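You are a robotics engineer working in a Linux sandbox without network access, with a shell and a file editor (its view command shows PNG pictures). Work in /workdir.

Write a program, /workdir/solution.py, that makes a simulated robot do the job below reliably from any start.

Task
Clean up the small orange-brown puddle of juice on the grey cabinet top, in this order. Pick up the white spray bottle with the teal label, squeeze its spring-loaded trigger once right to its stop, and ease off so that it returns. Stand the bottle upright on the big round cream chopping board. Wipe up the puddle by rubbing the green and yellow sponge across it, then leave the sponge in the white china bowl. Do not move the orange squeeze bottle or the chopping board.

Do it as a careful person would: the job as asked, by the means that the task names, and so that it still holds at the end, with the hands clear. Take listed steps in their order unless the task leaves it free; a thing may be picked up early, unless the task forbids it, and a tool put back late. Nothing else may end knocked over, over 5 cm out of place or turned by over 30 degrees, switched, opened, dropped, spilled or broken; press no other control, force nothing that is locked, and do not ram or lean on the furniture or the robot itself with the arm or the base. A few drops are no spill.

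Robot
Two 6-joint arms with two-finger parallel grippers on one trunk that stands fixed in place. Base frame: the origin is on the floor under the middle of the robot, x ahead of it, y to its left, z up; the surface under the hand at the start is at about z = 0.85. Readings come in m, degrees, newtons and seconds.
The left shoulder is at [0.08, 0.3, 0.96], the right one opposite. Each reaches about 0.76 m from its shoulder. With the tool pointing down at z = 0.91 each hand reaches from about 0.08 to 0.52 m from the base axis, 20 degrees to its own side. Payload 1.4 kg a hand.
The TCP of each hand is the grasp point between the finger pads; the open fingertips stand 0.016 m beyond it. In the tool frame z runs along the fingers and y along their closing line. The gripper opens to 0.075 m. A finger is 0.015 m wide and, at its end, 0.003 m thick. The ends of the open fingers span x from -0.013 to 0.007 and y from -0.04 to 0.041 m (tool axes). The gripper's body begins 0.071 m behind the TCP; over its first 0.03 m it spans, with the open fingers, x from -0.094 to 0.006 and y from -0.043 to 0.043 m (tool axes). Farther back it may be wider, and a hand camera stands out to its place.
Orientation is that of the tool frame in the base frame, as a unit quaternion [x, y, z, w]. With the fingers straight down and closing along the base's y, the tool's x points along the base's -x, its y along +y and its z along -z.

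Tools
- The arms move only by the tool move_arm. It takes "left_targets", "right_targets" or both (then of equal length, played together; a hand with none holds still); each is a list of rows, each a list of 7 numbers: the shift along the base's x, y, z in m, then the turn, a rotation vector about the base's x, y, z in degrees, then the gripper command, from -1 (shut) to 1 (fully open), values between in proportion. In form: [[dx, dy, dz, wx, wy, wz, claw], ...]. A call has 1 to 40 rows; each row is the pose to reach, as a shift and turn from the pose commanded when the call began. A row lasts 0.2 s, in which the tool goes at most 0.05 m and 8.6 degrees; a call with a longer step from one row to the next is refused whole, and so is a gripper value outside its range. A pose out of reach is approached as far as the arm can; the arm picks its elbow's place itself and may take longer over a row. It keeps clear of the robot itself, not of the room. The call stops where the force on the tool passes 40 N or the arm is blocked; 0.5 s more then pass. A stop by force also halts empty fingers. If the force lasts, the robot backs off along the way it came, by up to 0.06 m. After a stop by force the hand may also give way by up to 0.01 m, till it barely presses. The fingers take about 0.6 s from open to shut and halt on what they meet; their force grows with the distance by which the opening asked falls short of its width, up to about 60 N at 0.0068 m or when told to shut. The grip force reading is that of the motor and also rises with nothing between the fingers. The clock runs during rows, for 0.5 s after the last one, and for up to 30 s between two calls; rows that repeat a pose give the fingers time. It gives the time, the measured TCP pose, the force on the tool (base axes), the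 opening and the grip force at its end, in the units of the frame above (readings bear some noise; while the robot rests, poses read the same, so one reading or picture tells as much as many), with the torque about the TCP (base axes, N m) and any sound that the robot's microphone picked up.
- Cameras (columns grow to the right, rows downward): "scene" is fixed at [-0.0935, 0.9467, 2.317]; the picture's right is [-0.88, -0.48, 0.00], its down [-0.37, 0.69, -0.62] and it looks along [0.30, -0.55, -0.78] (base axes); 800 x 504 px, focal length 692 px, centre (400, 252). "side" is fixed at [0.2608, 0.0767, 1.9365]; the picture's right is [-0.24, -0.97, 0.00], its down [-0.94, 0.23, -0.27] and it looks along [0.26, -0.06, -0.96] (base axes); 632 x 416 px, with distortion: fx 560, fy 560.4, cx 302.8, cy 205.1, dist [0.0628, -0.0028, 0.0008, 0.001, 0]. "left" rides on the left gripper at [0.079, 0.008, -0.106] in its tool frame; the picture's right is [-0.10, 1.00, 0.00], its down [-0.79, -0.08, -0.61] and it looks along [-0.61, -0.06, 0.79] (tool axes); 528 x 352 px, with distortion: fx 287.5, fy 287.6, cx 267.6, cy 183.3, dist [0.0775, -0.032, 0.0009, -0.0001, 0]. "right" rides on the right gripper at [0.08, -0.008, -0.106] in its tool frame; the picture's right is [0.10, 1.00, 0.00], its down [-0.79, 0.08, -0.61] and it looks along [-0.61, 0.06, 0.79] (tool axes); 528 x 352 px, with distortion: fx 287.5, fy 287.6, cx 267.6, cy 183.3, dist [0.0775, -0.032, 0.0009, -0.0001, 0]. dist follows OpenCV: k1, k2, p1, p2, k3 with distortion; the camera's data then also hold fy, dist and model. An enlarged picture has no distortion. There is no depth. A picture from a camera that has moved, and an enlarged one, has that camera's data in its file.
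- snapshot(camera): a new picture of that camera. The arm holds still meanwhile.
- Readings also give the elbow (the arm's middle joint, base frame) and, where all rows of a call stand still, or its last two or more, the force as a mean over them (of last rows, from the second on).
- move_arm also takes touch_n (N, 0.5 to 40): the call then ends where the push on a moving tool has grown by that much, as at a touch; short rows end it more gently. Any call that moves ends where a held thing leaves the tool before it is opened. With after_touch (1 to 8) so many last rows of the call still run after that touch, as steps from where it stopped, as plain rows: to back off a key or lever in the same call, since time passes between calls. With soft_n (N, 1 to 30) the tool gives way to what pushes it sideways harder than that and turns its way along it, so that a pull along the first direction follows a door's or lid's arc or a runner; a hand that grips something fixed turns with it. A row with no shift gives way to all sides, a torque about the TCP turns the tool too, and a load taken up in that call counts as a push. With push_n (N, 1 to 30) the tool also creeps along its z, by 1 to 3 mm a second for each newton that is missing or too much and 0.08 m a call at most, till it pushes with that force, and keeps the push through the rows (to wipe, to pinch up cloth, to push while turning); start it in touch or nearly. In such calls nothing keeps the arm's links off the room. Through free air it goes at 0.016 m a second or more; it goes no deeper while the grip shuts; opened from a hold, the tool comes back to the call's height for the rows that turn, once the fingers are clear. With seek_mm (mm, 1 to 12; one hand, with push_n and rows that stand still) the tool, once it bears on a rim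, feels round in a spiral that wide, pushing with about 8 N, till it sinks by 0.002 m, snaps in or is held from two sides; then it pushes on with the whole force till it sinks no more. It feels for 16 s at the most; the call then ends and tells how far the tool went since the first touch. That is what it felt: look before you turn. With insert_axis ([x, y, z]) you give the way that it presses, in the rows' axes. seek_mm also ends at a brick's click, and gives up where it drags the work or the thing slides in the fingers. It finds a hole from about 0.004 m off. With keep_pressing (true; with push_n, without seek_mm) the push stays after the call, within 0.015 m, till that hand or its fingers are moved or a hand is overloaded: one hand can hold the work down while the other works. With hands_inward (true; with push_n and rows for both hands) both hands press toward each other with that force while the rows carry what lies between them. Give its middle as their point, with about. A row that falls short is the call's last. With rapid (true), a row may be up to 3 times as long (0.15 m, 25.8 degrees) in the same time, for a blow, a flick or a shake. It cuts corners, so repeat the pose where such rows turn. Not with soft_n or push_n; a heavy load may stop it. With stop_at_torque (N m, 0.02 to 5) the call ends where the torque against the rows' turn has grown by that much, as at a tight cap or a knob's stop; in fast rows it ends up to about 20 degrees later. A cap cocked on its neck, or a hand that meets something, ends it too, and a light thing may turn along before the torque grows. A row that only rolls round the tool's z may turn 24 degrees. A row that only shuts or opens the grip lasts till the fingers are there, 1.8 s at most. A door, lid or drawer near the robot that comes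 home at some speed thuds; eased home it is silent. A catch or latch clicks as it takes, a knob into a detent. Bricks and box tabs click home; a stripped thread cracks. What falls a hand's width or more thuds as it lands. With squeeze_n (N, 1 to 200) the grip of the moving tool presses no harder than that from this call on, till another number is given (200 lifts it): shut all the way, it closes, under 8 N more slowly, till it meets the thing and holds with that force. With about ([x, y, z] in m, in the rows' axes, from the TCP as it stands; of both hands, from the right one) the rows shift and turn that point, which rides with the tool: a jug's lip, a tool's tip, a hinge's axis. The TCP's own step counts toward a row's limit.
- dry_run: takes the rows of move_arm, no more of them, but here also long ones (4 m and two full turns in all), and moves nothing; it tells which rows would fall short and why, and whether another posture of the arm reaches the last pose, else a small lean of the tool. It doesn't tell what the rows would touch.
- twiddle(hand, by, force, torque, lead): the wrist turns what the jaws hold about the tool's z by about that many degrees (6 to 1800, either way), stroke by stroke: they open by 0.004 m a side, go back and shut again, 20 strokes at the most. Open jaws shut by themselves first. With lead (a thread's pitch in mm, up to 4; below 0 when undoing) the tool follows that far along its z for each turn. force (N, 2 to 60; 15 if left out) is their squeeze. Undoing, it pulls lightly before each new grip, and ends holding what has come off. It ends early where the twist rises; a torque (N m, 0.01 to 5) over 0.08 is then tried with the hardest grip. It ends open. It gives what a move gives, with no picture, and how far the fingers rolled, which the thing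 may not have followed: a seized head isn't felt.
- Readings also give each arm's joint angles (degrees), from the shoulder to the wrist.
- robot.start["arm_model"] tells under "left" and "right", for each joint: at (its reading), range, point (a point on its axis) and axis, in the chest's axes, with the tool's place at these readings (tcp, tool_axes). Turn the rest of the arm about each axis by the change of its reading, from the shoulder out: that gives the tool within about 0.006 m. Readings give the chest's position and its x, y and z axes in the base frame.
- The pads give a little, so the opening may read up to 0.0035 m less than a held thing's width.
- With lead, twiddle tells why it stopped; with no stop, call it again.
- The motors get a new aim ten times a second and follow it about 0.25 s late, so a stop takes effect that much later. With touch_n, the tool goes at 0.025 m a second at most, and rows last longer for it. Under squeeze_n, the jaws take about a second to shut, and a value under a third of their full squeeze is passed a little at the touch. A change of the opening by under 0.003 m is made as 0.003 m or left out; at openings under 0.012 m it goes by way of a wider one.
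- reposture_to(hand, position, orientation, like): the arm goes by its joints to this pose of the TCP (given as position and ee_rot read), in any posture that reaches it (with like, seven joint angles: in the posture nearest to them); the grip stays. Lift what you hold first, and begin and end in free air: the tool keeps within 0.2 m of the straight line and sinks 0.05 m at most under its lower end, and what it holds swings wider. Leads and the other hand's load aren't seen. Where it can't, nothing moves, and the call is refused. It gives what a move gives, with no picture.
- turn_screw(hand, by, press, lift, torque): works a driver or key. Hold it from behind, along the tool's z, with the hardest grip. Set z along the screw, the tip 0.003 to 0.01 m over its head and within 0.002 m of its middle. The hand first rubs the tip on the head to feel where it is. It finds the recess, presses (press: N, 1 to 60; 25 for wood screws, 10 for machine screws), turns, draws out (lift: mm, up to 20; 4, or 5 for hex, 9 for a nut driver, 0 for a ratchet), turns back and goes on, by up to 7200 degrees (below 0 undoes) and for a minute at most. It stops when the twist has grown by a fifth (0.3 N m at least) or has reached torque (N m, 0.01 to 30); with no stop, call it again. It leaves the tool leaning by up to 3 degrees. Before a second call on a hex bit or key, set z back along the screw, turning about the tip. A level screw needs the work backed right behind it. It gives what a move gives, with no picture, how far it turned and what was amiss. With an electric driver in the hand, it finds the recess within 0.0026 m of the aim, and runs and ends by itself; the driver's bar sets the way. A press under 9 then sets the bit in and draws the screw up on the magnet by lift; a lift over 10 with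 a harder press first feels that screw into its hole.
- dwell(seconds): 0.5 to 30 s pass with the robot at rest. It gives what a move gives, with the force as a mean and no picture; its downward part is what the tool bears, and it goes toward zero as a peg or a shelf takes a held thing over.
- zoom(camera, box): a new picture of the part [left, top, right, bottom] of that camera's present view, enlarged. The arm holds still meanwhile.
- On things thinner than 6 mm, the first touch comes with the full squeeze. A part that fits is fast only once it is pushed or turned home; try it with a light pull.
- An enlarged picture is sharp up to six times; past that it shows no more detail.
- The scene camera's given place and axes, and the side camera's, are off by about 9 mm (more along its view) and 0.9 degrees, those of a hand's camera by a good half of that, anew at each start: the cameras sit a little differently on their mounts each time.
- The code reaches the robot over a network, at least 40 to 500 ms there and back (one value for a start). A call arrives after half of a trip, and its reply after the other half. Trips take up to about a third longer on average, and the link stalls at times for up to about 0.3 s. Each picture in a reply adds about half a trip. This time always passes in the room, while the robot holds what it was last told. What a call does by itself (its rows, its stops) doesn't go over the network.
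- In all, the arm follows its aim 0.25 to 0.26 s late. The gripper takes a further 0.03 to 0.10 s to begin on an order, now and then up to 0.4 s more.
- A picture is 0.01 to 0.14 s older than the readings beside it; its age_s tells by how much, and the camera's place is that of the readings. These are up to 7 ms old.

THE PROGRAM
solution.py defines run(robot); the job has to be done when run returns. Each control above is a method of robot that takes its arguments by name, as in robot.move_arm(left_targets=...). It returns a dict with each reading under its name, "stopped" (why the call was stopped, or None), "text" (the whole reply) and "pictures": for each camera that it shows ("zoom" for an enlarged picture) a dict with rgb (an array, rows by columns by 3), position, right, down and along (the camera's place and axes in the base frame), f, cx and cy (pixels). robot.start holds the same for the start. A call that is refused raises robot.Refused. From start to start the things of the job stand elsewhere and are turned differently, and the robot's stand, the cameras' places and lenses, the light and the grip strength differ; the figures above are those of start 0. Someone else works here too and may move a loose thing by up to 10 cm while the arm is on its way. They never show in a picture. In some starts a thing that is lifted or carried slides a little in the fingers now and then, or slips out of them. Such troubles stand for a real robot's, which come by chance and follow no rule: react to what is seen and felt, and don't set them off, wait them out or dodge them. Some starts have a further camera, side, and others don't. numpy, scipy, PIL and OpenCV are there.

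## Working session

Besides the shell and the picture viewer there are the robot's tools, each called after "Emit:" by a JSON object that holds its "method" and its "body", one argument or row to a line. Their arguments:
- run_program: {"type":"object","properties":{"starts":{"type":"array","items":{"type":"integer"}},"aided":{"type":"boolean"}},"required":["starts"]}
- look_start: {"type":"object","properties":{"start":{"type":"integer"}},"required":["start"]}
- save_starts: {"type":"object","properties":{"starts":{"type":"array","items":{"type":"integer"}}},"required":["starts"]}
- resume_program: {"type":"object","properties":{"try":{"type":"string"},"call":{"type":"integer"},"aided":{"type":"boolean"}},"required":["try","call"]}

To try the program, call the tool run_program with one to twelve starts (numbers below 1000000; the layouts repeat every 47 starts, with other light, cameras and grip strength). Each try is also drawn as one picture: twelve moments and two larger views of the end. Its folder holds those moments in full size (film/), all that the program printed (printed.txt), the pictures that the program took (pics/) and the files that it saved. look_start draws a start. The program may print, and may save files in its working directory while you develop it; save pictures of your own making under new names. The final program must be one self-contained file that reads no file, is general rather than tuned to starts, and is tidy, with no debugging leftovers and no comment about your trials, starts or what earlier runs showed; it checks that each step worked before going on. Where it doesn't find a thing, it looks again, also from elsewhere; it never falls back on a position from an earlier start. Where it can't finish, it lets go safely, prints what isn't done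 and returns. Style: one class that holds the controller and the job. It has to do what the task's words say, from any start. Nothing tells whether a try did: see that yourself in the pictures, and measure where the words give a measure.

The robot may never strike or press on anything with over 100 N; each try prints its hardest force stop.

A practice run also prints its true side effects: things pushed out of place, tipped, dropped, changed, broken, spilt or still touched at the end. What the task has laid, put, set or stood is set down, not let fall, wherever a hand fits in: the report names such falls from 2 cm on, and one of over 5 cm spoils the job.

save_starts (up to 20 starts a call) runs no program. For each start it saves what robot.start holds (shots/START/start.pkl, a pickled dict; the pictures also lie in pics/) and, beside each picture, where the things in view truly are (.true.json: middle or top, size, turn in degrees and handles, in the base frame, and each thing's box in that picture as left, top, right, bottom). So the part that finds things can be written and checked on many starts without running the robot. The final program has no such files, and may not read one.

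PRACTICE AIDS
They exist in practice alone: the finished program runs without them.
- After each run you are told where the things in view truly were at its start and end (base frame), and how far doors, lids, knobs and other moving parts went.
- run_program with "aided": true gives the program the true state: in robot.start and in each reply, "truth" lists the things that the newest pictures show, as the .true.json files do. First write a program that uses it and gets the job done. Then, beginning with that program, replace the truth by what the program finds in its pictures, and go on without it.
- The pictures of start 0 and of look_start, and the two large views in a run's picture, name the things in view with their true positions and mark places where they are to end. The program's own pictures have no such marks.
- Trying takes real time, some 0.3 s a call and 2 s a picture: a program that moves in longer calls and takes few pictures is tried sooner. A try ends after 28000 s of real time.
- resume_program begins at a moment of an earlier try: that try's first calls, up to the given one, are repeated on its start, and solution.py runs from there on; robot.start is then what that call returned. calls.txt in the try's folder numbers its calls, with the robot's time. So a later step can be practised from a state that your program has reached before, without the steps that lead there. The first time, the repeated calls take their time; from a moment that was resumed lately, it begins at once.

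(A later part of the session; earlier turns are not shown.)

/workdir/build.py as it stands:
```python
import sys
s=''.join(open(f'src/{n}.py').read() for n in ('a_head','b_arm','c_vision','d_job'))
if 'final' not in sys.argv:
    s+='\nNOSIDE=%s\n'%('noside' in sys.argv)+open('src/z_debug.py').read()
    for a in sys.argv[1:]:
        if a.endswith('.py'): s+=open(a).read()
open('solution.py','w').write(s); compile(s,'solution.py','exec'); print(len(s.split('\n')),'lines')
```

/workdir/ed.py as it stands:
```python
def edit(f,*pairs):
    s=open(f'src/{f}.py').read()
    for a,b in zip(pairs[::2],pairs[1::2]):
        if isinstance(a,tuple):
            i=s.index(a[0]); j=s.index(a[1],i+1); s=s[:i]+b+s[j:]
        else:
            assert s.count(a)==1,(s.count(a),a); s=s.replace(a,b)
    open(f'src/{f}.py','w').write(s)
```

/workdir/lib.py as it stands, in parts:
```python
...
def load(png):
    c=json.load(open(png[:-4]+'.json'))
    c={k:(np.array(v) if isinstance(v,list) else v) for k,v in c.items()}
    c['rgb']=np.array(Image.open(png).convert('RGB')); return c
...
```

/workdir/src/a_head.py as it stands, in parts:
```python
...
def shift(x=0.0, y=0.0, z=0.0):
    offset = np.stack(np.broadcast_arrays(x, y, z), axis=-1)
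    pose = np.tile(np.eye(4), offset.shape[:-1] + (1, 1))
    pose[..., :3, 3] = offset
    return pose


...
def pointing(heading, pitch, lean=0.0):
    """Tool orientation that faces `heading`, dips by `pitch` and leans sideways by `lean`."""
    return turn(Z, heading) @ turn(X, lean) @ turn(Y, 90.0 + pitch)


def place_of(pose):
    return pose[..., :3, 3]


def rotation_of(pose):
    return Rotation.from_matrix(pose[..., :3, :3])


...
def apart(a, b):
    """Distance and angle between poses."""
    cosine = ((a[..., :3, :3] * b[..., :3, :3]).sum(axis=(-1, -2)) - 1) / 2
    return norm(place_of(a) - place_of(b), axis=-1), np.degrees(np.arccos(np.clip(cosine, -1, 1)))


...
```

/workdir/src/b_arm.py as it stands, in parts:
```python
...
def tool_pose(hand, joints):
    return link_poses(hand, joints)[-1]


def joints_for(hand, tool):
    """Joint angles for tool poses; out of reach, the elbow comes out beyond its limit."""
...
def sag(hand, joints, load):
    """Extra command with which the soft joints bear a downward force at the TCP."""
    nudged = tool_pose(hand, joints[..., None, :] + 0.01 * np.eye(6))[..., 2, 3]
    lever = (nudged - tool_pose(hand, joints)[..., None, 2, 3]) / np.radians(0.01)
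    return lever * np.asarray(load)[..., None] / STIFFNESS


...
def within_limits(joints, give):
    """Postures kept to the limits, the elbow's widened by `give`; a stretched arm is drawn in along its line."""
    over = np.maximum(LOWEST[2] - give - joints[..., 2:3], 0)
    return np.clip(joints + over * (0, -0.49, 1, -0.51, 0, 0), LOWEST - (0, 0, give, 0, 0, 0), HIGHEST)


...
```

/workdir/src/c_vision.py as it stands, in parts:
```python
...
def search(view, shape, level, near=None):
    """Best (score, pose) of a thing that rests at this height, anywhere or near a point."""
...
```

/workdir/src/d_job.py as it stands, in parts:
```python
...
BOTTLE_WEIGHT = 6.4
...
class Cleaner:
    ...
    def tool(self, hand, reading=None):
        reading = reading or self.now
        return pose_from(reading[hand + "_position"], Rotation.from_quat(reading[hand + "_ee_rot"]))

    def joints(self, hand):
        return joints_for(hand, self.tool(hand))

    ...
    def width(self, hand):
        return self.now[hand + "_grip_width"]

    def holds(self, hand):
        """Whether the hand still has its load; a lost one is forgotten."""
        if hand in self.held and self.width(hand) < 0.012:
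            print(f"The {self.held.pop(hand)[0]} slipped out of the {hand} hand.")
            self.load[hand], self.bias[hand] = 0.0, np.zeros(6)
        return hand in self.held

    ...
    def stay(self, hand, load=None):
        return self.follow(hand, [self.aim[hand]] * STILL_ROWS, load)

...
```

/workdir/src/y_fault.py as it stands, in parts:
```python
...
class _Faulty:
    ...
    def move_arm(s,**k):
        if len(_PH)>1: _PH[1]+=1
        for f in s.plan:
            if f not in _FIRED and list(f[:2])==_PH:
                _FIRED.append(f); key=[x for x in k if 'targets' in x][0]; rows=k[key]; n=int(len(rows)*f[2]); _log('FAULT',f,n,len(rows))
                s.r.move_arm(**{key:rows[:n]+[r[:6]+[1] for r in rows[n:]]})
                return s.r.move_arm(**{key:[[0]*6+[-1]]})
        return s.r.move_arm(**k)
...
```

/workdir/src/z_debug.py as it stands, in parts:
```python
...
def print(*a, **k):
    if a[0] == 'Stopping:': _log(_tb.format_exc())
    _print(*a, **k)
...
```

```bash
cd /workdir && f(){ awk -v a=$2 -v b=$3 '$1>=a && $1<=b' runs/$1/log.txt | grep " \. \|INTOOL" | sed 's/  */ /g' | cut -c1-190; echo; }; f 020_start66 39 48; f 011_start2 31 36; f 013_start11 39 45; python - <<'E'
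import re,glob
import numpy as np
o=[]
for f in sorted(glob.glob('/workdir/runs/0[12]*/log.txt')):
    if f<'/workdir/runs/015': continue
    for l in open(f):
        m=re.search(r'\. [\d.]+ (\w) (\d+) <.*> e \[(.*?)\] dq \[(.*?)\] F(\d+) lag(\d+) w 0.02',l)
        if m and 'stops so' not in l: o.append((int(m[6]),f[14:25],re.sub(' +',' ',l)[:130]))
o.sort(reverse=True)
for x in o[:14]: print(*x)
E
```

```text
 40 . 93.8 l 14 <0.3064 0.2797 1.0596 t -5 28 0> e [-1 1 0] dq [ 0.4 -0.5 0.2 -0.1 0.2 0.3] F3 lag5 w 0.0749 0.1 
 42 . 99.4 r 20 <0.5947 0.1558 1.1663 t 32 -9 2> e [-2 0 -1] dq [ 0.2 -0.7 1.2 -0.2 0.2 -0.1] F22 lag107 w 0.0239 52.6 
 44 . 104.7 r 16 <0.5959 0.1577 1.1430 t 33 -12 3> e [-1 1 14] dq [ 0.1 -0. -0.5 -2.4 -0.3 -0.1] F2 lag12 w 0.0239 51.4 ['stops so far: 1', 'stopped in row 16 (right hand): the arm was block
 45 . 106.2 r 2 <0.5959 0.1576 1.1431 t 33 -12 3> e [0 0 0] dq [-0.1 -0. 0.1 -0.2 -0.2 -0. ] F1 lag0 w 0.038 0.0 ['stops so far: 1']
 46 . 107.9 r 2 <0.5959 0.1576 1.1431 t 33 -12 2> e [0 0 0] dq [-0. -0. 0.1 -0.1 -0.1 -0.1] F1 lag0 w 0.0749 0.1 ['stops so far: 1']
 47 . 110.6 r 9 <0.5136 0.1057 1.1189 t 33 -11 2> e [ 1 0 -4] dq [-0.2 0.2 0.2 -0. -0.4 0. ] F6 lag8 w 0.0749 0.0 ['stops so far: 1']

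 31 . 57.4 l 2 <0.5607 -0.1307 1.1655 t -75 -5 1> e [ 2 1 -3] dq [ 0.1 0.1 0.2 0.3 -0.3 0.2] F13 w 0.0238 56.6 
 32 . 58.5 l 2 <0.5443 -0.1234 1.1501 t -73 -4 -0> e [ 6 -1 -19] dq [ 0.1 1.4 -0.3 1.8 -0.4 0.5] F17 w 0.0238 56.9 
 33 . 59.5 l 2 <0.5402 -0.1228 1.1618 t -74 -5 1> e [ 2 -1 -7] dq [ 0.1 0.5 0.3 -0.2 0. -0.1] F10 w 0.0238 57.2 
 34 . 61.0 l 2 <0.5420 -0.1218 1.1305 t -74 -1 -3> e [ 4 0 -38] dq [ 0.1 1.4 1.1 4.5 -0.2 0.5] F3 w 0.0238 57.3 ['stops so far: 1', 'stopped in row 2 (left hand): the arm was blocked; the co
 35 . 62.9 l 6 <0.5358 -0.1255 1.2143 t -75 -11 5> e [-3 -3 45] dq [-0.2 0.9 -6.1 -2. 0.5 -1. ] F8 w 0.0238 56.8 ['stops so far: 1']
 36 . 64.0 l 2 <0.5411 -0.1234 1.1744 t -74 -7 3> e [ 3 -1 6] dq [ 0.1 0.8 -1.1 -1.5 0.2 0. ] F10 w 0.0238 57.5 ['stops so far: 1']

 39 . 77.0 l 9 <0.5725 0.0215 1.0728 t -67 -11 1> e [ 1 -1 -3] dq [-0.1 0.4 0. -0.1 -0.4 0.2] F6 lag8 w 0.0747 0.0 
 40 . 80.4 l 14 <0.3058 0.2784 1.0601 t -5 28 1> e [-1 0 1] dq [-0.3 -0.4 -0. 0.2 -0.3 0.6] F4 lag11 w 0.0747 0.0 
 41 . 85.5 r 22 <0.5596 0.1706 1.1738 t 40 0 3> e [-2 -2 3] dq [ 0. -1. 1.5 -0.7 0. -0. ] F9 lag102 w 0.0238 59.7 
 43 . 88.1 r 6 <0.5598 0.1732 1.1509 t 41 -1 3> e [-2 1 9] dq [ 0.1 -0.4 0. -1. -0. 0.2] F10 lag105 w 0.0238 60.5 ['stops so far: 1', 'stopped in row 6 (right hand): the arm was blocked; the
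 44 . 89.6 r 4 <0.5598 0.1691 1.1563 t 40 -0 2> e [ -2 -3 -15] dq [-0. -3. 9.5 -7.3 -0.1 -0.5] F8 lag119 w 0.0238 60.1 ['stops so far: 1']
 45 . 90.6 r 2 <0.5609 0.1703 1.1542 t 40 1 3> e [ -1 -1 -17] dq [-0. -2.1 7.4 -5.3 -0. -0.2] F15 lag103 w 0.0238 60.0 ['stops so far: 1']

128 021_start5/  47 . 78.9 r 12 <0.6928 -0.0524 1.1201 t 30 -0 -1> e [ 2 -1 -23] dq [-0.1 0.9 1. 1. 0.1 -0.3] F13 lag128 w 0.024 54.2 

125 021_start5/  24 . 51.4 r 12 <0.7070 -0.0516 1.1173 t 24 -0 -2> e [ 2 2 -26] dq [ 0.2 1.2 0.9 0.8 0.2 -0.2] F12 lag125 w 0.024 53.6 

124 022_start5/  27 . 47.9 r 12 <0.7095 -0.0580 1.1179 t 24 -1 -2> e [ 4 -1 -25] dq [-0.2 1.3 1. 0.3 -0.1 -0.1] F15 lag124 w 0.024 54.2 

121 021_start61  24 . 61.1 r 7 <0.6656 0.0023 1.1563 t 26 -5 2> e [ 3 3 -17] dq [ 0.1 1.1 -0. 1. 0.1 -0.2] F19 lag121 w 0.0238 57.1 

120 018_start67  26 . 63.0 l 3 <0.6064 -0.0727 1.1550 t -49 -1 -6> e [ 6 -1 -23] dq [ 0.1 1.6 -0.1 1.5 -0.3 -0.2] F13 lag120 w 0.0238 51.6 

120 016_start62  45 . 88.6 r 12 <0.6580 -0.0838 1.1290 t 27 0 0> e [ 2 -1 -23] dq [-0.2 1. 1.2 0.7 -0.1 -0. ] F13 lag120 w 0.0239 59.7 

120 016_start27  23 . 42.5 l 7 <0.6403 0.0011 1.1511 t -26 5 -1> e [ 2 -1 -22] dq [-0. 0.9 1.1 0.5 -0.2 0.1] F10 lag120 w 0.0239 53.8 

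119 016_start51  23 . 52.9 r 5 <0.6614 -0.0258 1.1356 t 20 -0 2> e [ 2 1 -17] dq [-0. 1. -0.2 1.7 0.1 0.2] F8 lag119 w 0.024 54.7 

118 022_start61  22 . 50.9 r 6 <0.6443 0.0026 1.1556 t 20 -2 2> e [ 2 3 -19] dq [0.2 1.1 0.2 1. 0.1 0.2] F10 lag118 w 0.0238 57.1 

118 015_start15  47 . 68.0 r 12 <0.6568 -0.0824 1.1337 t 29 -0 -0> e [ 1 0 -20] dq [-0. 0.8 0.7 1.2 0. -0. ] F12 lag118 w 0.0239 59.6 

116 021_start66  26 . 69.4 r 14 <0.6461 -0.0756 1.1508 t 26 -7 2> e [ 4 0 -18] dq [-0. 1.2 0.3 0.8 0.2 -0.6] F11 lag116 w 0.0239 51.5 

116 020_start61  26 . 62.3 r 6 <0.6451 0.0003 1.1561 t 20 -6 1> e [ 3 1 -17] dq [-0.2 0.9 0.5 0.7 -0.5 0.3] F14 lag116 w 0.0238 56.5 

116 020_start53  25 . 58.3 r 8 <0.6648 -0.0481 1.1440 t 32 -1 -0> e [ 3 0 -16] dq [-0. 1. 0.2 0.9 -0. -0.3] F8 lag116 w 0.0238 57.6 

116 015_start27  23 . 51.1 l 7 <0.6411 0.0004 1.1603 t -26 5 -2> e [ 3 -2 -16] dq [-0.2 1.4 -0.5 1.4 -0.5 0.4] F7 lag116 w 0.0239 54.3 
```

```bash
cd /workdir && python - <<'E'
s=open('x1.py').read()
s=s.replace("'''%sys","""    if V==7:
        out=open('sweep.txt','w')
        for x,y,z,hd,pt in [(.63,-.07,1.22,27,-10),(.63,-.07,1.22,27,-5),(.63,-.07,1.22,27,0),(.63,-.07,1.22,27,-14),(.63,-.07,1.22,40,-10),(.63,-.07,1.22,50,-10),(.63,-.07,1.22,60,-10),(.63,-.07,1.19,50,-10),(.63,-.07,1.19,40,-10),(.63,-.07,1.19,27,-10),(.63,-.07,1.19,27,-5),(.66,-.06,1.19,27,-10),(.69,-.05,1.19,27,-10),(.6,-.07,1.19,27,-10),(.6,-.07,1.22,27,-10),(.63,-.07,1.19,10,-10),(.63,-.07,1.19,-5,-10)]:
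            goal=shift(x,y,z)@pointing(hd,pt,1)
            q=joints_for(h,goal); told=tool_pose(h,q+sag(h,q,BOTTLE_WEIGHT))
            try: c.now=robot.reposture_to(hand=h,position=place_of(told).tolist(),orientation=rotation_of(told).as_quat().tolist(),like=c.now[h+'_joint angles'])
            except robot.Refused as e: print('refused',e,file=out); continue
            line='%%s q%%s lag %%.0f %%.1f ez %%.0f defl %%s F%%s'%%((x,z,hd,pt),joints_for(h,told)[1:5],1000*apart(c.tool(h),told)[0],apart(c.tool(h),told)[1],1000*(c.tool(h)[2,3]-z),(c.joints(h)-joints_for(h,told))[1:4],c.now[h+'_ft_force'])
            t0=c.now['time_s']
            c.now=robot.move_arm(right_targets=[[0,0,0,0,0,0,-1]]*4)
            print(line,'%%.1f'%%(c.now['time_s']-t0),(c.now['stopped'] or '')[11:55],c.width(h),file=out,flush=True)
'''%sys""")
open('x1.py','w').write(s)
E
python x1.py 7
```

```text
(no output)
```

Emit:
{"method": "resume_program", "body": {
  "try": "028_start44",
  "call": 26,
  "aided": true
}}

```text
start 44: the program ran to its end; ended at 102 s after 34 calls; force stops 0; side effects: corner spray is still touched; bench sponge was laid on the spill, not wiped over it; picture: runs/034_start44/film.png
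truly, at the start (base frame, m): spray bottle middle [0.654, -0.077, 0.985], turned -151.0 degrees; spray bottle trigger middle [0.686, -0.059, 1.075], turned to -0.0 degrees (shut 0.0, open 20.0); chopping board middle [0.68, 0.232, 0.858], turned 177.0 degrees; sponge middle [0.486, -0.247, 0.867]; china bowl middle [0.687, -0.259, 0.878], turned 79.0 degrees; chilli squeeze bottle middle [0.483, -0.353, 0.956], turned -80.0 degrees; cabinet drawer middle [0.549, 0.233, 0.688], slid to 0.0 (shut 0.0, open 0.26); sink scraper middle [0.628, 0.496, 0.859], turned -88.0 degrees; freezer door middle [0.337, -0.665, 1.005], turned to 0.0 degrees (shut 0.0, open 110.0)
truly, at the end (base frame, m): spray bottle middle [0.655, -0.085, 1.021], turned 176.0 degrees; spray bottle trigger middle [0.682, -0.076, 1.114], turned to -0.0 degrees (shut 0.0, open 20.0); chopping board middle [0.68, 0.232, 0.858], turned 177.0 degrees; sponge middle [0.486, -0.247, 0.867]; china bowl middle [0.687, -0.259, 0.878], turned 79.0 degrees; chilli squeeze bottle middle [0.483, -0.353, 0.956], turned -80.0 degrees; carrier bag middle [0.846, 0.13, 1.236], turned -90.0 degrees; bag clip middle [0.661, -0.05, 1.473], turned -90.0 degrees; pill box middle [0.678, 0.034, 1.475], turned -90.0 degrees; small grater middle [0.7, -0.003, 1.5], turned -80.0 degrees; crumpled bag middle [0.736, -0.054, 1.507], turned -90.0 degrees; carrier bag middle [0.856, 0.203, 1.229], turned -77.0 degrees; mug middle [0.675, 0.096, 1.503], turned 145.0 degrees; date syrup bottle middle [0.682, -0.207, 1.538], turned -90.0 degrees; spice jar middle [0.515, -0.446, 1.278], turned -115.0 degrees; plastic jar middle [0.8, 0.065, 1.534], turned -90.0 degrees
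truly, parts that move: spray bottle trigger turns from 0 (shut) to 20 (open) degrees: -0 at the start, -0 to -0 on the way, -0 at the end; cabinet drawer slides from 0 (shut) to 260 (open) mm: 0 at the start, 0 to 0 on the way, 0 at the end; freezer door turns from 0 (shut) to 110 (open) degrees: 0 at the start, 0 to 0 on the way, 0 at the end
```

```bash
cd /workdir && cat runs/034_start44/sweep.txt | sed 's/  */ /g'
```

```text
(0.63, 1.22, 27, -10) q[ 19.5 75.4 -28.9 -6.6] lag 120 17.3 ez -32 defl [4.6 3.6 9.2] F[3.2, 1.2, -11.9] 1.8 row 4 (right hand): the arm was blocked; the 0.0238
(0.63, 1.22, 27, -5) q[ 20.3 69.4 -18.6 -6.8] lag 111 15.9 ez -24 defl [4.5 3.1 8.3] F[-4.6, -3.0, -13.4] 1.4 0.0239
(0.63, 1.22, 27, 0) q[22.3 61.7 -7.7 -7. ] lag 86 13.5 ez -1 defl [2.3 3.3 7.8] F[-5.5, -1.7, -11.2] 1.3 0.0239
(0.63, 1.22, 27, -14) q[ 19.4 79.4 -36.8 -6.3] lag 127 19.2 ez -39 defl [ 5.2 2.4 11.7] F[9.7, 3.5, -5.7] 1.9 row 4 (right hand): the arm was blocked; the 0.0238
(0.63, 1.22, 40, -10) q[ 22.1 72. -28.4 -23.7] lag 96 15.2 ez -14 defl [3.1 2.9 9.3] F[-10.0, -2.1, -11.1] 1.4 0.0239
(0.63, 1.22, 50, -10) q[ 26.2 66.6 -27.8 -36.2] lag 86 14.2 ez -12 defl [2.5 3.4 8.9] F[1.1, -0.6, -8.4] 1.4 0.0239
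(0.63, 1.22, 60, -10) q[ 32.1 58.4 -27.1 -48. ] lag 76 12.9 ez -10 defl [2.5 3.2 7.8] F[-10.0, -0.5, -13.8] 1.4 0.0239
(0.63, 1.19, 50, -10) q[ 25.8 74. -34.8 -36.2] lag 111 17.1 ez -36 defl [5.4 2.1 9.8] F[9.0, 1.2, -5.1] 1.8 row 4 (right hand): the arm was blocked; the 0.0238
(0.63, 1.19, 40, -10) q[ 22. 79.1 -35.3 -23.7] lag 116 17.7 ez -34 defl [ 5.1 2.1 10.6] F[13.1, 3.3, -5.5] 1.9 row 4 (right hand): the arm was blocked; the 0.0238
(0.63, 1.19, 27, -10) q[ 19.4 82.3 -35.7 -6.6] lag 124 18.5 ez -36 defl [ 5.3 2.4 10.7] F[12.7, 4.3, -6.5] 1.9 row 4 (right hand): the arm was blocked; the 0.0238
(0.63, 1.19, 27, -5) q[ 19.6 77.2 -25.7 -6.8] lag 121 17.3 ez -34 defl [4.8 3.7 8.8] F[1.1, 0.4, -11.7] 1.8 row 4 (right hand): the arm was blocked; the 0.0238
(0.66, 1.19, 27, -10) q[ 26.8 71.3 -32.3 -6.7] lag 119 17.9 ez -29 defl [ 3.6 4. 10.4] F[-6.4, -3.2, -11.3] 1.9 row 4 (right hand): the arm was blocked; the 0.0238
(0.69, 1.19, 27, -10) q[ 35.2 57.7 -27.2 -6.8] lag 118 17.1 ez -25 defl [3.7 3.9 9.5] F[-13.3, -4.7, -12.3] 1.4 0.0239
(0.6, 1.19, 27, -10) q[ 13.2 90.8 -37.8 -5.2] lag 104 17.1 ez -19 defl [ 4.3 1.2 11.7] F[10.4, 4.3, -3.9] 1.9 row 4 (right hand): the arm was blocked; the 0.0239
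(0.6, 1.22, 27, -10) q[ 13. 84.2 -31.1 -5.2] lag 117 17.3 ez -31 defl [4.5 3.5 9.3] F[0.7, 0.2, -13.3] 1.9 row 4 (right hand): the arm was blocked; the 0.0238
(0.63, 1.19, 10, -10) q[ 20.4 81.1 -35.6 16.1] lag 111 17.6 ez -27 defl [ 3.2 3.9 10.7] F[-10.3, -5.8, -11.7] 1.4 0.0239
(0.63, 1.19, -5, -10) q[ 25.3 74.7 -34.9 35.2] lag 87 14.7 ez -12 defl [ 2.2 3.2 10.1] F[-8.7, -6.0, -10.2] 1.5 0.0239
```

```bash
cd /workdir
python - <<'E'
from ed import edit
edit('d_job',
('''        if self.now["stopped"] and self.load[hand] > 0:''','''    def stay(self'''),
'''        if not self.now["stopped"] or self.load[hand] <= 0:
            return False
        # After a stop the load pulls the tool down; it goes back up to the nearest place on its way.
        gaps = norm((place_of(tool_pose(hand, path)) - place_of(self.tool(hand)))[:, :2], axis=1)
        arrived = gaps[-1] < 0.02
        row = -1 if arrived else gaps.argmin()
        self.aim[hand], self.command[hand] = path[row], tool_pose(hand, path[row])
        return self.command_anew(hand, tool_pose(hand, told[row])) and arrived

    def command_anew(self, hand, pose):
        """Give a loaded hand a nearby pose outright, whatever a stop has left of its command; false if that failed."""
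        try:
            self.now = self.robot.reposture_to(hand=hand, position=place_of(pose).tolist(),
                                               orientation=rotation_of(pose).as_quat().tolist(),
                                               like=self.now[hand + "_joint angles"])
        except self.robot.Refused:
            return False
        self.command[hand] = self.tool(hand) if self.now["stopped"] else pose
        return self.holds(hand) and not self.now["stopped"]

''',
'''            self.aim[hand] = self.joints(hand)
        return self.holds''','''            self.aim[hand] = within_limits(self.joints(hand), 1)
        return self.holds''')
edit('z_debug',"'spot sight_of head_grasps","'command_anew spot sight_of head_grasps")
E
python build.py; grep -n "reposture\|def move_arm\|Refused" sim.py | head
```

```text
1651 lines
20:    class Refused(Exception): pass
```

Emit:
{"method": "run_program", "body": {
  "starts": [44,91],
  "aided": true
}}

```text
start 44: the program ran to its end; ended at 153 s after 90 calls; force stops 0; side effects: none; picture: runs/035_start44/film.png
truly, at the start (base frame, m): spray bottle middle [0.654, -0.077, 0.985], turned -151.0 degrees; spray bottle trigger middle [0.686, -0.059, 1.075], turned to -0.0 degrees (shut 0.0, open 20.0); chopping board middle [0.68, 0.232, 0.858], turned 177.0 degrees; sponge middle [0.486, -0.247, 0.867]; china bowl middle [0.687, -0.259, 0.878], turned 79.0 degrees; chilli squeeze bottle middle [0.483, -0.353, 0.956], turned -80.0 degrees; cabinet drawer middle [0.549, 0.233, 0.688], slid to 0.0 (shut 0.0, open 0.26); sink scraper middle [0.628, 0.496, 0.859], turned -88.0 degrees; freezer door middle [0.337, -0.665, 1.005], turned to 0.0 degrees (shut 0.0, open 110.0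)
truly, at the end (base frame, m): spray bottle middle [0.625, 0.157, 1.001], turned -138.0 degrees; spray bottle trigger middle [0.653, 0.181, 1.092], turned to -0.0 degrees (shut 0.0, open 20.0); chopping board middle [0.68, 0.232, 0.858], turned 177.0 degrees; sponge middle [0.685, -0.26, 0.878]; china bowl middle [0.687, -0.259, 0.878], turned 79.0 degrees; chilli squeeze bottle middle [0.483, -0.353, 0.956], turned -80.0 degrees; spice jar middle [0.463, -0.478, 1.28], turned -118.0 degrees; spice jar middle [0.515, -0.446, 1.278], turned -115.0 degrees; spice jar lid middle [0.463, -0.478, 1.327], turned -118.0 degrees; spice jar lid middle [0.515, -0.446, 1.323], turned -115.0 degrees; spice jar middle [0.442, -0.54, 1.278], turned -132.0 degrees; freezer door middle [0.337, -0.665, 1.005], turned to 0.0 degrees (shut 0.0, open 110.0); spice jar lid middle [0.442, -0.54, 1.323], turned -132.0 degrees; spice jar middle [0.57, -0.483, 1.284], turned -110.0 degrees; cabinet drawer middle [0.549, 0.233, 0.688], slid to 0.0 (shut 0.0, open 0.26)
truly, parts that move: spray bottle trigger turns from 0 (shut) to 20 (open) degrees: -0 at the start, -0 to 20 on the way, -0 at the end; cabinet drawer slides from 0 (shut) to 260 (open) mm: 0 at the start, 0 to 0 on the way, 0 at the end; freezer door turns from 0 (shut) to 110 (open) degrees: 0 at the start, 0 to 0 on the way, 0 at the end; tall cabinet door turns from 0 (shut) to 88 (open) degrees: 0 at the start, 0 to 0 on the way, 0 at the end
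The job is done.

start 91: the program ran to its end; ended at 193 s after 91 calls; force stops 0; side effects: none; picture: runs/035_start91/film.png
truly, at the start (base frame, m): spray bottle middle [0.654, -0.077, 0.985], turned -151.0 degrees; spray bottle trigger middle [0.686, -0.059, 1.075], turned to -0.0 degrees (shut 0.0, open 20.0); chopping board middle [0.68, 0.232, 0.858], turned 177.0 degrees; sponge middle [0.486, -0.247, 0.867]; china bowl middle [0.687, -0.259, 0.878], turned 79.0 degrees; chilli squeeze bottle middle [0.483, -0.353, 0.956], turned -80.0 degrees; cabinet drawer middle [0.549, 0.233, 0.688], slid to 0.0 (shut 0.0, open 0.26); sink scraper middle [0.628, 0.496, 0.859], turned -88.0 degrees; freezer door middle [0.337, -0.665, 1.005], turned to 0.0 degrees (shut 0.0, open 110.0)
truly, at the end (base frame, m): spray bottle middle [0.62, 0.17, 1.001], turned -138.0 degrees; spray bottle trigger middle [0.647, 0.194, 1.092], turned to -0.0 degrees (shut 0.0, open 20.0); chopping board middle [0.68, 0.232, 0.858], turned 177.0 degrees; sponge middle [0.693, -0.249, 0.88]; china bowl middle [0.687, -0.259, 0.878], turned 79.0 degrees; chilli squeeze bottle middle [0.483, -0.353, 0.956], turned -80.0 degrees; spice jar middle [0.463, -0.478, 1.28], turned -118.0 degrees; spice jar middle [0.515, -0.446, 1.278], turned -115.0 degrees; spice jar lid middle [0.463, -0.478, 1.327], turned -118.0 degrees; spice jar lid middle [0.515, -0.446, 1.323], turned -115.0 degrees; spice jar middle [0.442, -0.54, 1.278], turned -132.0 degrees; freezer door middle [0.337, -0.665, 1.005], turned to 0.0 degrees (shut 0.0, open 110.0); spice jar middle [0.522, -0.522, 1.28], turned -120.0 degrees; spice jar lid middle [0.442, -0.54, 1.323], turned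 -132.0 degrees; spice jar middle [0.57, -0.483, 1.284], turned -110.0 degrees; cabinet drawer middle [0.549, 0.233, 0.688], slid to 0.0 (shut 0.0, open 0.26)
truly, parts that move: spray bottle trigger turns from 0 (shut) to 20 (open) degrees: -0 at the start, -0 to 20 on the way, -0 at the end; cabinet drawer slides from 0 (shut) to 260 (open) mm: 0 at the start, 0 to 0 on the way, 0 at the end; freezer door turns from 0 (shut) to 110 (open) degrees: 0 at the start, 0 to 0 on the way, 0 at the end; tall cabinet door turns from 0 (shut) to 88 (open) degrees: 0 at the start, 0 to 0 on the way, 0 at the end
The job is done.
```

```bash
cd /workdir && f(){ awk -v a=$2 -v b=$3 '$1>=a && $1<=b' runs/$1/log.txt | grep " \. \|INTOOL\|command_anew\|> s" | sed 's/  */ /g; s/stopped in //; s/the commanded pose.*//' | cut -c1-200; echo; }; f 035_start44 24 52; f 035_start91 22 50
```

```text
 24 . 53.2 r 12 <0.6385 -0.0692 1.1381 t 26 -2 2> e [ 3 0 -52] dq [-0.2 1.7 2.1 3.8 -0.2 0.4] F5 lag149 w 0.0238 51.9 ['stops so far: 1', 'row 12 (right hand): the arm was blocked; 
 25 INTOOL spray bottle [ 21. -16. 152.] z 1.003 tilt 5
 25 < command_anew right = True 
 25 > squeeze_trigger right
 26 INTOOL spray bottle [ 13. -13. 129.] z 1.004 tilt 5
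 27 . 55.4 r 2 <0.6219 -0.0748 1.1899 t 26 -9 1> e [1 0 0] dq [-0. 0.1 -0.4 0.5 0.1 0.1] F11 lag105 w 0.0239 51.3 ['stops so far: 1']
 28 . 58.8 l 14 <0.5874 0.0214 1.0900 t -64 -15 0> e [0 0 0] dq [-0. 0. -0.2 0.2 0.1 0.2] F4 lag3 w 0.075 0.1 ['stops so far: 1']
 29 INTOOL spray bottle [ 12. -16. 129.] z 1.033 tilt 2
 30 . 61.5 l 9 <0.6265 -0.0346 1.0957 t -58 -14 -2> e [-1 0 1] dq [-0. -0.2 0.2 -0.4 0.1 -0.1] F6 lag6 w 0.075 0.1 ['stops so far: 1']
 31 INTOOL spray bottle [ 12. -16. 129.] z 1.033 tilt 2
 32 . 62.5 l 1 <0.6285 -0.0373 1.0962 t -60 -14 -1> e [-1 0 2] dq [ 0. -0.2 -0. 0.1 0.2 -0.1] F7 lag5 w 0.075 0.0 ['stops so far: 1']
 33 INTOOL spray bottle [ 12. -16. 129.] z 1.033 tilt 2
 34 . 64.4 l 5 <0.6478 -0.0688 1.1054 t -60 -14 -2> e [-2 0 1] dq [-0. -0.3 0.6 -0.5 0. -0.2] F10 lag7 w 0.075 0.0 ['stops so far: 1']
 35 INTOOL spray bottle [ 12. -16. 128.] z 1.032 tilt 2
 36 . 65.5 l 1 <0.6484 -0.0723 1.1062 t -62 -15 -1> e [0 0 1] dq [ 0.1 0.1 -0.2 -0.1 0.3 0.1] F10 lag3 w 0.075 0.0 ['stops so far: 1']
 37 INTOOL spray bottle [ 12. -16. 128.] z 1.032 tilt 2
 38 . 67.0 l 2 <0.6470 -0.0740 1.1066 t -62 -15 -1> e [-2 -1 2] dq [-0. 0.1 -0.4 -0. 0.6 -0.2] F2 lag4 w 0.0534 47.5 ['heard: click', 'stops so far: 1']
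 39 . 68.2 l 2 <0.6518 -0.0691 1.1064 t -61 -15 -2> e [3 3 1] dq [ 0.3 0.1 -0.4 0.2 -0.4 -0.1] F2 lag5 w 0.075 0.2 ['stops so far: 1']
 40 . 70.8 l 10 <0.5958 0.0235 1.0703 t -61 -15 -2> e [ 1 0 -5] dq [ 0. 0.4 0.3 -0.2 -0.1 0. ] F6 lag9 w 0.075 0.0 ['stops so far: 1']
 41 INTOOL spray bottle [ 13. -16. 128.] z 1.031 tilt 2
 42 . 74.4 l 14 <0.3049 0.2793 1.0605 t -5 28 -0> e [-2 1 1] dq [ 0.4 -0.7 0. 0.4 0.3 0. ] F5 lag5 w 0.075 0.1 ['stops so far: 1']
 42 > stand_on_board right
 43 INTOOL spray bottle [ 13. -16. 128.] z 1.031 tilt 2
 44 . 79.5 r 21 <0.5956 0.1666 1.1924 t 40 -10 1> e [-1 0 2] dq [ 0.1 -0.3 0.6 -0.9 0.2 0.2] F12 lag108 w 0.0239 51.2 ['stops so far: 1']
 45 INTOOL spray bottle [ 6. -24. 105.] z 1.012 tilt 3
 46 INTOOL spray bottle [ 8. -23. 124.] z 1.031 tilt 2
 47 . 83.9 r 16 <0.5944 0.1689 1.1559 t 40 -11 1> e [-2 3 5] dq [ 0.2 0. 0.4 -2. -0.1 0.5] F8 lag4 w 0.0239 50.3 ['stops so far: 1']
 48 . 85.1 r 2 <0.5961 0.1667 1.1533 t 40 -10 1> e [0 0 2] dq [-0. -0. 0.4 -1.1 -0.1 0.1] F4 lag3 w 0.0378 0.2 ['stops so far: 1']
 49 . 86.5 r 2 <0.5959 0.1668 1.1526 t 40 -10 1> e [0 1 1] dq [ 0.1 -0. 0. -0.4 0. 0. ] F2 lag3 w 0.0749 0.0 ['stops so far: 1']
 50 . 88.9 r 9 <0.5199 0.1031 1.1285 t 40 -9 1> e [-1 0 -6] dq [-0. 0.1 0.7 -0.2 -0.2 0.1] F6 lag10 w 0.0749 0.1 ['stops so far: 1']
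 52 . 92.5 r 13 <0.2935 -0.2238 1.0594 t 18 28 -0> e [-2 0 0] dq [-0.1 -1. 0.5 0.1 -0.4 -0.3] F5 lag3 w 0.0749 0.1 ['stops so far: 1']

 23 . 58.5 r 1 <0.6358 -0.0686 1.1359 t 26 -9 1> e [0 1 1] dq [ 0. -0.1 -0.1 0.1 -0.2 -0.2] F9 lag3 w 0.0749 0.1 
 25 . 61.0 r 2 <0.6350 -0.0673 1.1382 t 26 -10 1> e [-1 2 3] dq [ 0.1 -0.1 -0. -0.4 -0.4 0.3] F3 lag4 w 0.0238 51.1 
 26 . 64.8 r 12 <0.6395 -0.0689 1.1407 t 26 -2 2> e [ 3 0 -49] dq [-0.1 1.6 1.7 4.2 -0.3 0.2] F3 lag146 w 0.0238 51.5 ['stops so far: 1', 'row 12 (right hand): the arm was blocked; 
 27 INTOOL spray bottle [ 21. -16. 148.] z 1.002 tilt 5
 27 < command_anew right = True 
 27 > squeeze_trigger right
 28 INTOOL spray bottle [ 14. -14. 128.] z 1.003 tilt 5
 29 . 68.0 r 2 <0.6221 -0.0737 1.1869 t 26 -9 1> e [ 1 1 -3] dq [ 0.2 0.3 -0.4 0.8 0.3 0. ] F11 lag108 w 0.0238 51.0 ['stops so far: 1']
 30 . 71.8 l 14 <0.5868 0.0208 1.0890 t -64 -15 -0> e [ 0 -1 -1] dq [-0.1 0.2 0. -0.3 -0. -0.2] F1 lag2 w 0.0749 0.2 ['stops so far: 1']
 31 INTOOL spray bottle [ 12. -14. 126.] z 1.027 tilt 2
 32 . 75.3 l 9 <0.6248 -0.0342 1.0893 t -59 -14 -3> e [0 0 1] dq [-0. -0.1 -0.1 0.1 0.1 0.1] F11 lag6 w 0.0749 0.0 ['stops so far: 1']
 33 INTOOL spray bottle [ 13. -14. 126.] z 1.027 tilt 2
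 34 . 78.2 l 6 <0.6464 -0.0695 1.0994 t -60 -14 -2> e [0 1 1] dq [ 0. -0.1 0. -0.1 -0.1 -0.1] F13 lag6 w 0.0749 0.1 ['stops so far: 1']
 35 INTOOL spray bottle [ 13. -14. 126.] z 1.027 tilt 2
 36 . 80.7 l 2 <0.6446 -0.0719 1.0990 t -61 -14 -3> e [-2 -2 1] dq [-0.1 -0. -0.2 0.4 0.3 -0.3] F7 lag5 w 0.0528 44.2 ['heard: click', 'stops so far: 1']
 37 . 83.0 l 2 <0.6477 -0.0681 1.0995 t -60 -14 -2> e [2 2 1] dq [ 0.2 -0.1 -0.2 0.4 -0.2 -0.2] F2 lag7 w 0.0749 0.0 ['stops so far: 1']
 38 . 86.0 l 10 <0.5937 0.0211 1.0681 t -60 -14 -2> e [ 1 0 -4] dq [-0. 0.3 -0.2 0.5 -0.1 0.3] F7 lag8 w 0.0749 0.1 ['stops so far: 1']
 39 INTOOL spray bottle [ 14. -15. 126.] z 1.026 tilt 2
 40 . 90.5 l 14 <0.3059 0.2791 1.0607 t -5 28 0> e [-1 1 2] dq [ 0.2 -0.6 0.1 0.1 0.1 0.1] F2 lag5 w 0.0749 0.1 ['stops so far: 1']
 40 > stand_on_board right
 41 INTOOL spray bottle [ 13. -15. 126.] z 1.026 tilt 2
 42 . 96.6 r 22 <0.5856 0.1765 1.1907 t 40 -10 1> e [-1 1 1] dq [ 0.3 -0.3 0.9 -1. 0.6 0.1] F17 lag110 w 0.0238 51.2 ['stops so far: 1']
 43 INTOOL spray bottle [ 10. -23. 112.] z 1.018 tilt 2
 44 . 101.3 r 16 <0.5853 0.1760 1.1642 t 40 -12 1> e [-2 0 13] dq [ 0. -0.3 0.2 -2.6 -0.2 0.4] F6 lag10 w 0.0238 51.0 ['stops so far: 1']
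 45 . 102.9 r 2 <0.5873 0.1737 1.1594 t 40 -11 1> e [ 0 -2 8] dq [-0.1 -0.3 0.2 -1.4 0. -0.1] F3 lag4 w 0.0378 0.3 ['stops so far: 1']
 46 . 104.4 r 2 <0.5872 0.1736 1.1567 t 40 -10 1> e [ 0 -2 6] dq [-0.1 -0.4 0.3 -0.8 0. 0. ] F1 lag2 w 0.0749 0.0 ['stops so far: 1']
 47 . 107.1 r 9 <0.5116 0.1140 1.1292 t 40 -9 1> e [ 0 2 -6] dq [ 0. 0.5 0.1 -0.1 -0.2 0. ] F7 lag10 w 0.0749 0.1 ['stops so far: 1']
 49 . 111.5 r 13 <0.2947 -0.2236 1.0580 t 18 28 -0> e [-1 0 -1] dq [-0. -0.7 0.6 -0.2 -0.2 -0.2] F5 lag2 w 0.0749 0.1 ['stops so far: 1']
```

```bash
cd /workdir; awk '$1>=44 && $1<=47' runs/035_start44/log.txt | cut -c1-170; sed -n 43,48p runs/035_start44/calls.txt; python - <<'E'
import re,glob
o=[]
for f in sorted(glob.glob('/workdir/runs/0[123]*/log.txt')):
    if f<'/workdir/runs/015': continue
    L=open(f).read().split('\n'); st=0
    for l in L:
        if '> stand_on_board' in l: st=1; zs=[]
        elif st and 'INTOOL' in l: zs.append(re.search(r'z (\S+)',l)[1])
        elif st and ' . ' in l:
            zs.append('|'+re.search(r'e \[(.*?)\]',l)[1].split()[2]+'|'); st+=1
            if st==3:
                if len(zs)>2: print(f[14:25],*zs)
                st=0
E
```

```text
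 44  . 79.5 r 21 <0.5956 0.1666 1.1924 t 40 -10 1> e [-1  0  2] dq [ 0.1 -0.3  0.6 -0.9  0.2  0.2] F12 lag108 w 0.0239 51.2 ['stops so far: 1']
 45  INTOOL spray bottle [  6. -24. 105.] z 1.012 tilt 3
 45  < spot board = (0.3101,<0.6336 0.2746 0.8500 o 1 0 0>) TRUE [0.68, 0.232, 0.858] yaw 177.0 tilt 0 
 46  INTOOL spray bottle [  8. -23. 124.] z 1.031 tilt 2
 46  < spot board = (0.5927,<0.6613 0.2297 0.8500 o 3 0 0>) TRUE [0.68, 0.232, 0.858] yaw 177.0 tilt 0 
 47  . 83.9 r 16 <0.5944 0.1689 1.1559 t 40 -11 1> e [-2  3  5] dq [ 0.2  0.   0.4 -2.  -0.1  0.5] F8 lag4 w 0.0239 50.3 ['stops so far: 1']
 47  > release right [ 0  0 -1.] 0.1
43 74.5 s snapshot
44 79.5 s move_arm
45 79.6 s zoom
46 80.1 s zoom
47 83.9 s move_arm
48 85.1 s move_arm
015_start13 |-4| 1.029 |5|
015_start15 |-5| 1.025 |7|
015_start16 |-7| 1.019 |17|
015_start20 |-9| 1.034 |-4|
015_start22 |-8| 1.028 |2|
015_start23 |-9| 1.02 |9|
015_start24 |-11| 1.022 |4|
015_start28 |-8| 1.021 |7|
015_start29 |-9| 1.027 |1|
016_start21 |-6| 1.025 |4|
016_start27 |-12| 1.019 |5|
016_start47 |-17| 1.02 |2|
016_start48 |-13| 1.018 |9|
016_start49 |-9| 1.024 |5|
016_start50 |-15| 1.015 |8|
016_start51 |-8| 1.023 |6|
016_start57 |-24| 1.013 |5|
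016_start58 |-7| 1.024 |6|
016_start62 |-4| 1.028 |5|
017_start47 |-20| 1.019 |-1|
017_start48 |-9| 1.02 |9|
017_start57 |-16| 1.023 |0|
018_start60 1.016 |108| |109|
018_start60 1.017 |-3| 1.028 |6|
018_start63 1.019 |1| 1.031 |6|
018_start67 1.011 |72| |73|
018_start67 1.02 |-17| 1.016 |3|
018_start69 1.04 |109| |109|
018_start71 1.028 |102| |102|
018_start75 1.015 |109| |109|
019_start52 1.02 |4| 1.034 |6|
019_start69 1.019 |1| 1.038 |0|
019_start71 1.027 |-2| 1.034 |1|
021_start5/ 1.037 |2| 1.034 |4|
021_start54 1.021 |-1| 1.031 |4|
021_start61 1.012 |0| 1.028 |7|
021_start66 1.009 |1| 1.025 |12|
022_start5/ 1.034 |-4| 1.032 |6|
022_start61 1.012 |1| 1.029 |8|
022_start65 1.013 |2| 1.032 |6|
022_start66 1.007 |-8| 1.021 |5|
028_start44 1.006 |-9| 1.06 |-10|
035_start44 1.031 |2| 1.012 1.031 |5|
035_start91 1.026 |1| 1.018 |13|
```

```bash
cd /workdir && python sim.py q 0:4; python build.py final && cp solution.py old/final_036.py && cp -r src old/src_036 && python -m pyflakes solution.py 2>&1 | head -5; awk 'length>120' solution.py | wc -l; diff old/final_024.py solution.py
```

```text
1544 lines
python3.13: No module named pyflakes
0
727c727
<             self.aim[hand] = self.joints(hand)
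---
>             self.aim[hand] = within_limits(self.joints(hand), 1)
749,753c749,767
<         if self.now["stopped"] and self.load[hand] > 0:
<             # The command is left where the tool was at the stop, and the load has pulled it down since.
<             passed = tool_pose(hand, path)
<             self.command[hand] = passed[norm((place_of(passed) - place_of(self.tool(hand)))[:, :2], axis=1).argmin()]
<         return False
---
>         if not self.now["stopped"] or self.load[hand] <= 0:
>             return False
>         # After a stop the load pulls the tool down; it goes back up to the nearest place on its way.
>         gaps = norm((place_of(tool_pose(hand, path)) - place_of(self.tool(hand)))[:, :2], axis=1)
>         arrived = gaps[-1] < 0.02
>         row = -1 if arrived else gaps.argmin()
>         self.aim[hand], self.command[hand] = path[row], tool_pose(hand, path[row])
>         return self.command_anew(hand, tool_pose(hand, told[row])) and arrived
> 
>     def command_anew(self, hand, pose):
>         """Give a loaded hand a nearby pose outright, whatever a stop has left of its command; false if that failed."""
>         try:
>             self.now = self.robot.reposture_to(hand=hand, position=place_of(pose).tolist(),
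>                                                orientation=rotation_of(pose).as_quat().tolist(),
>                                                like=self.now[hand + "_joint angles"])
>         except self.robot.Refused:
>             return False
>         self.command[hand] = self.tool(hand) if self.now["stopped"] else pose
>         return self.holds(hand) and not self.now["stopped"]
```

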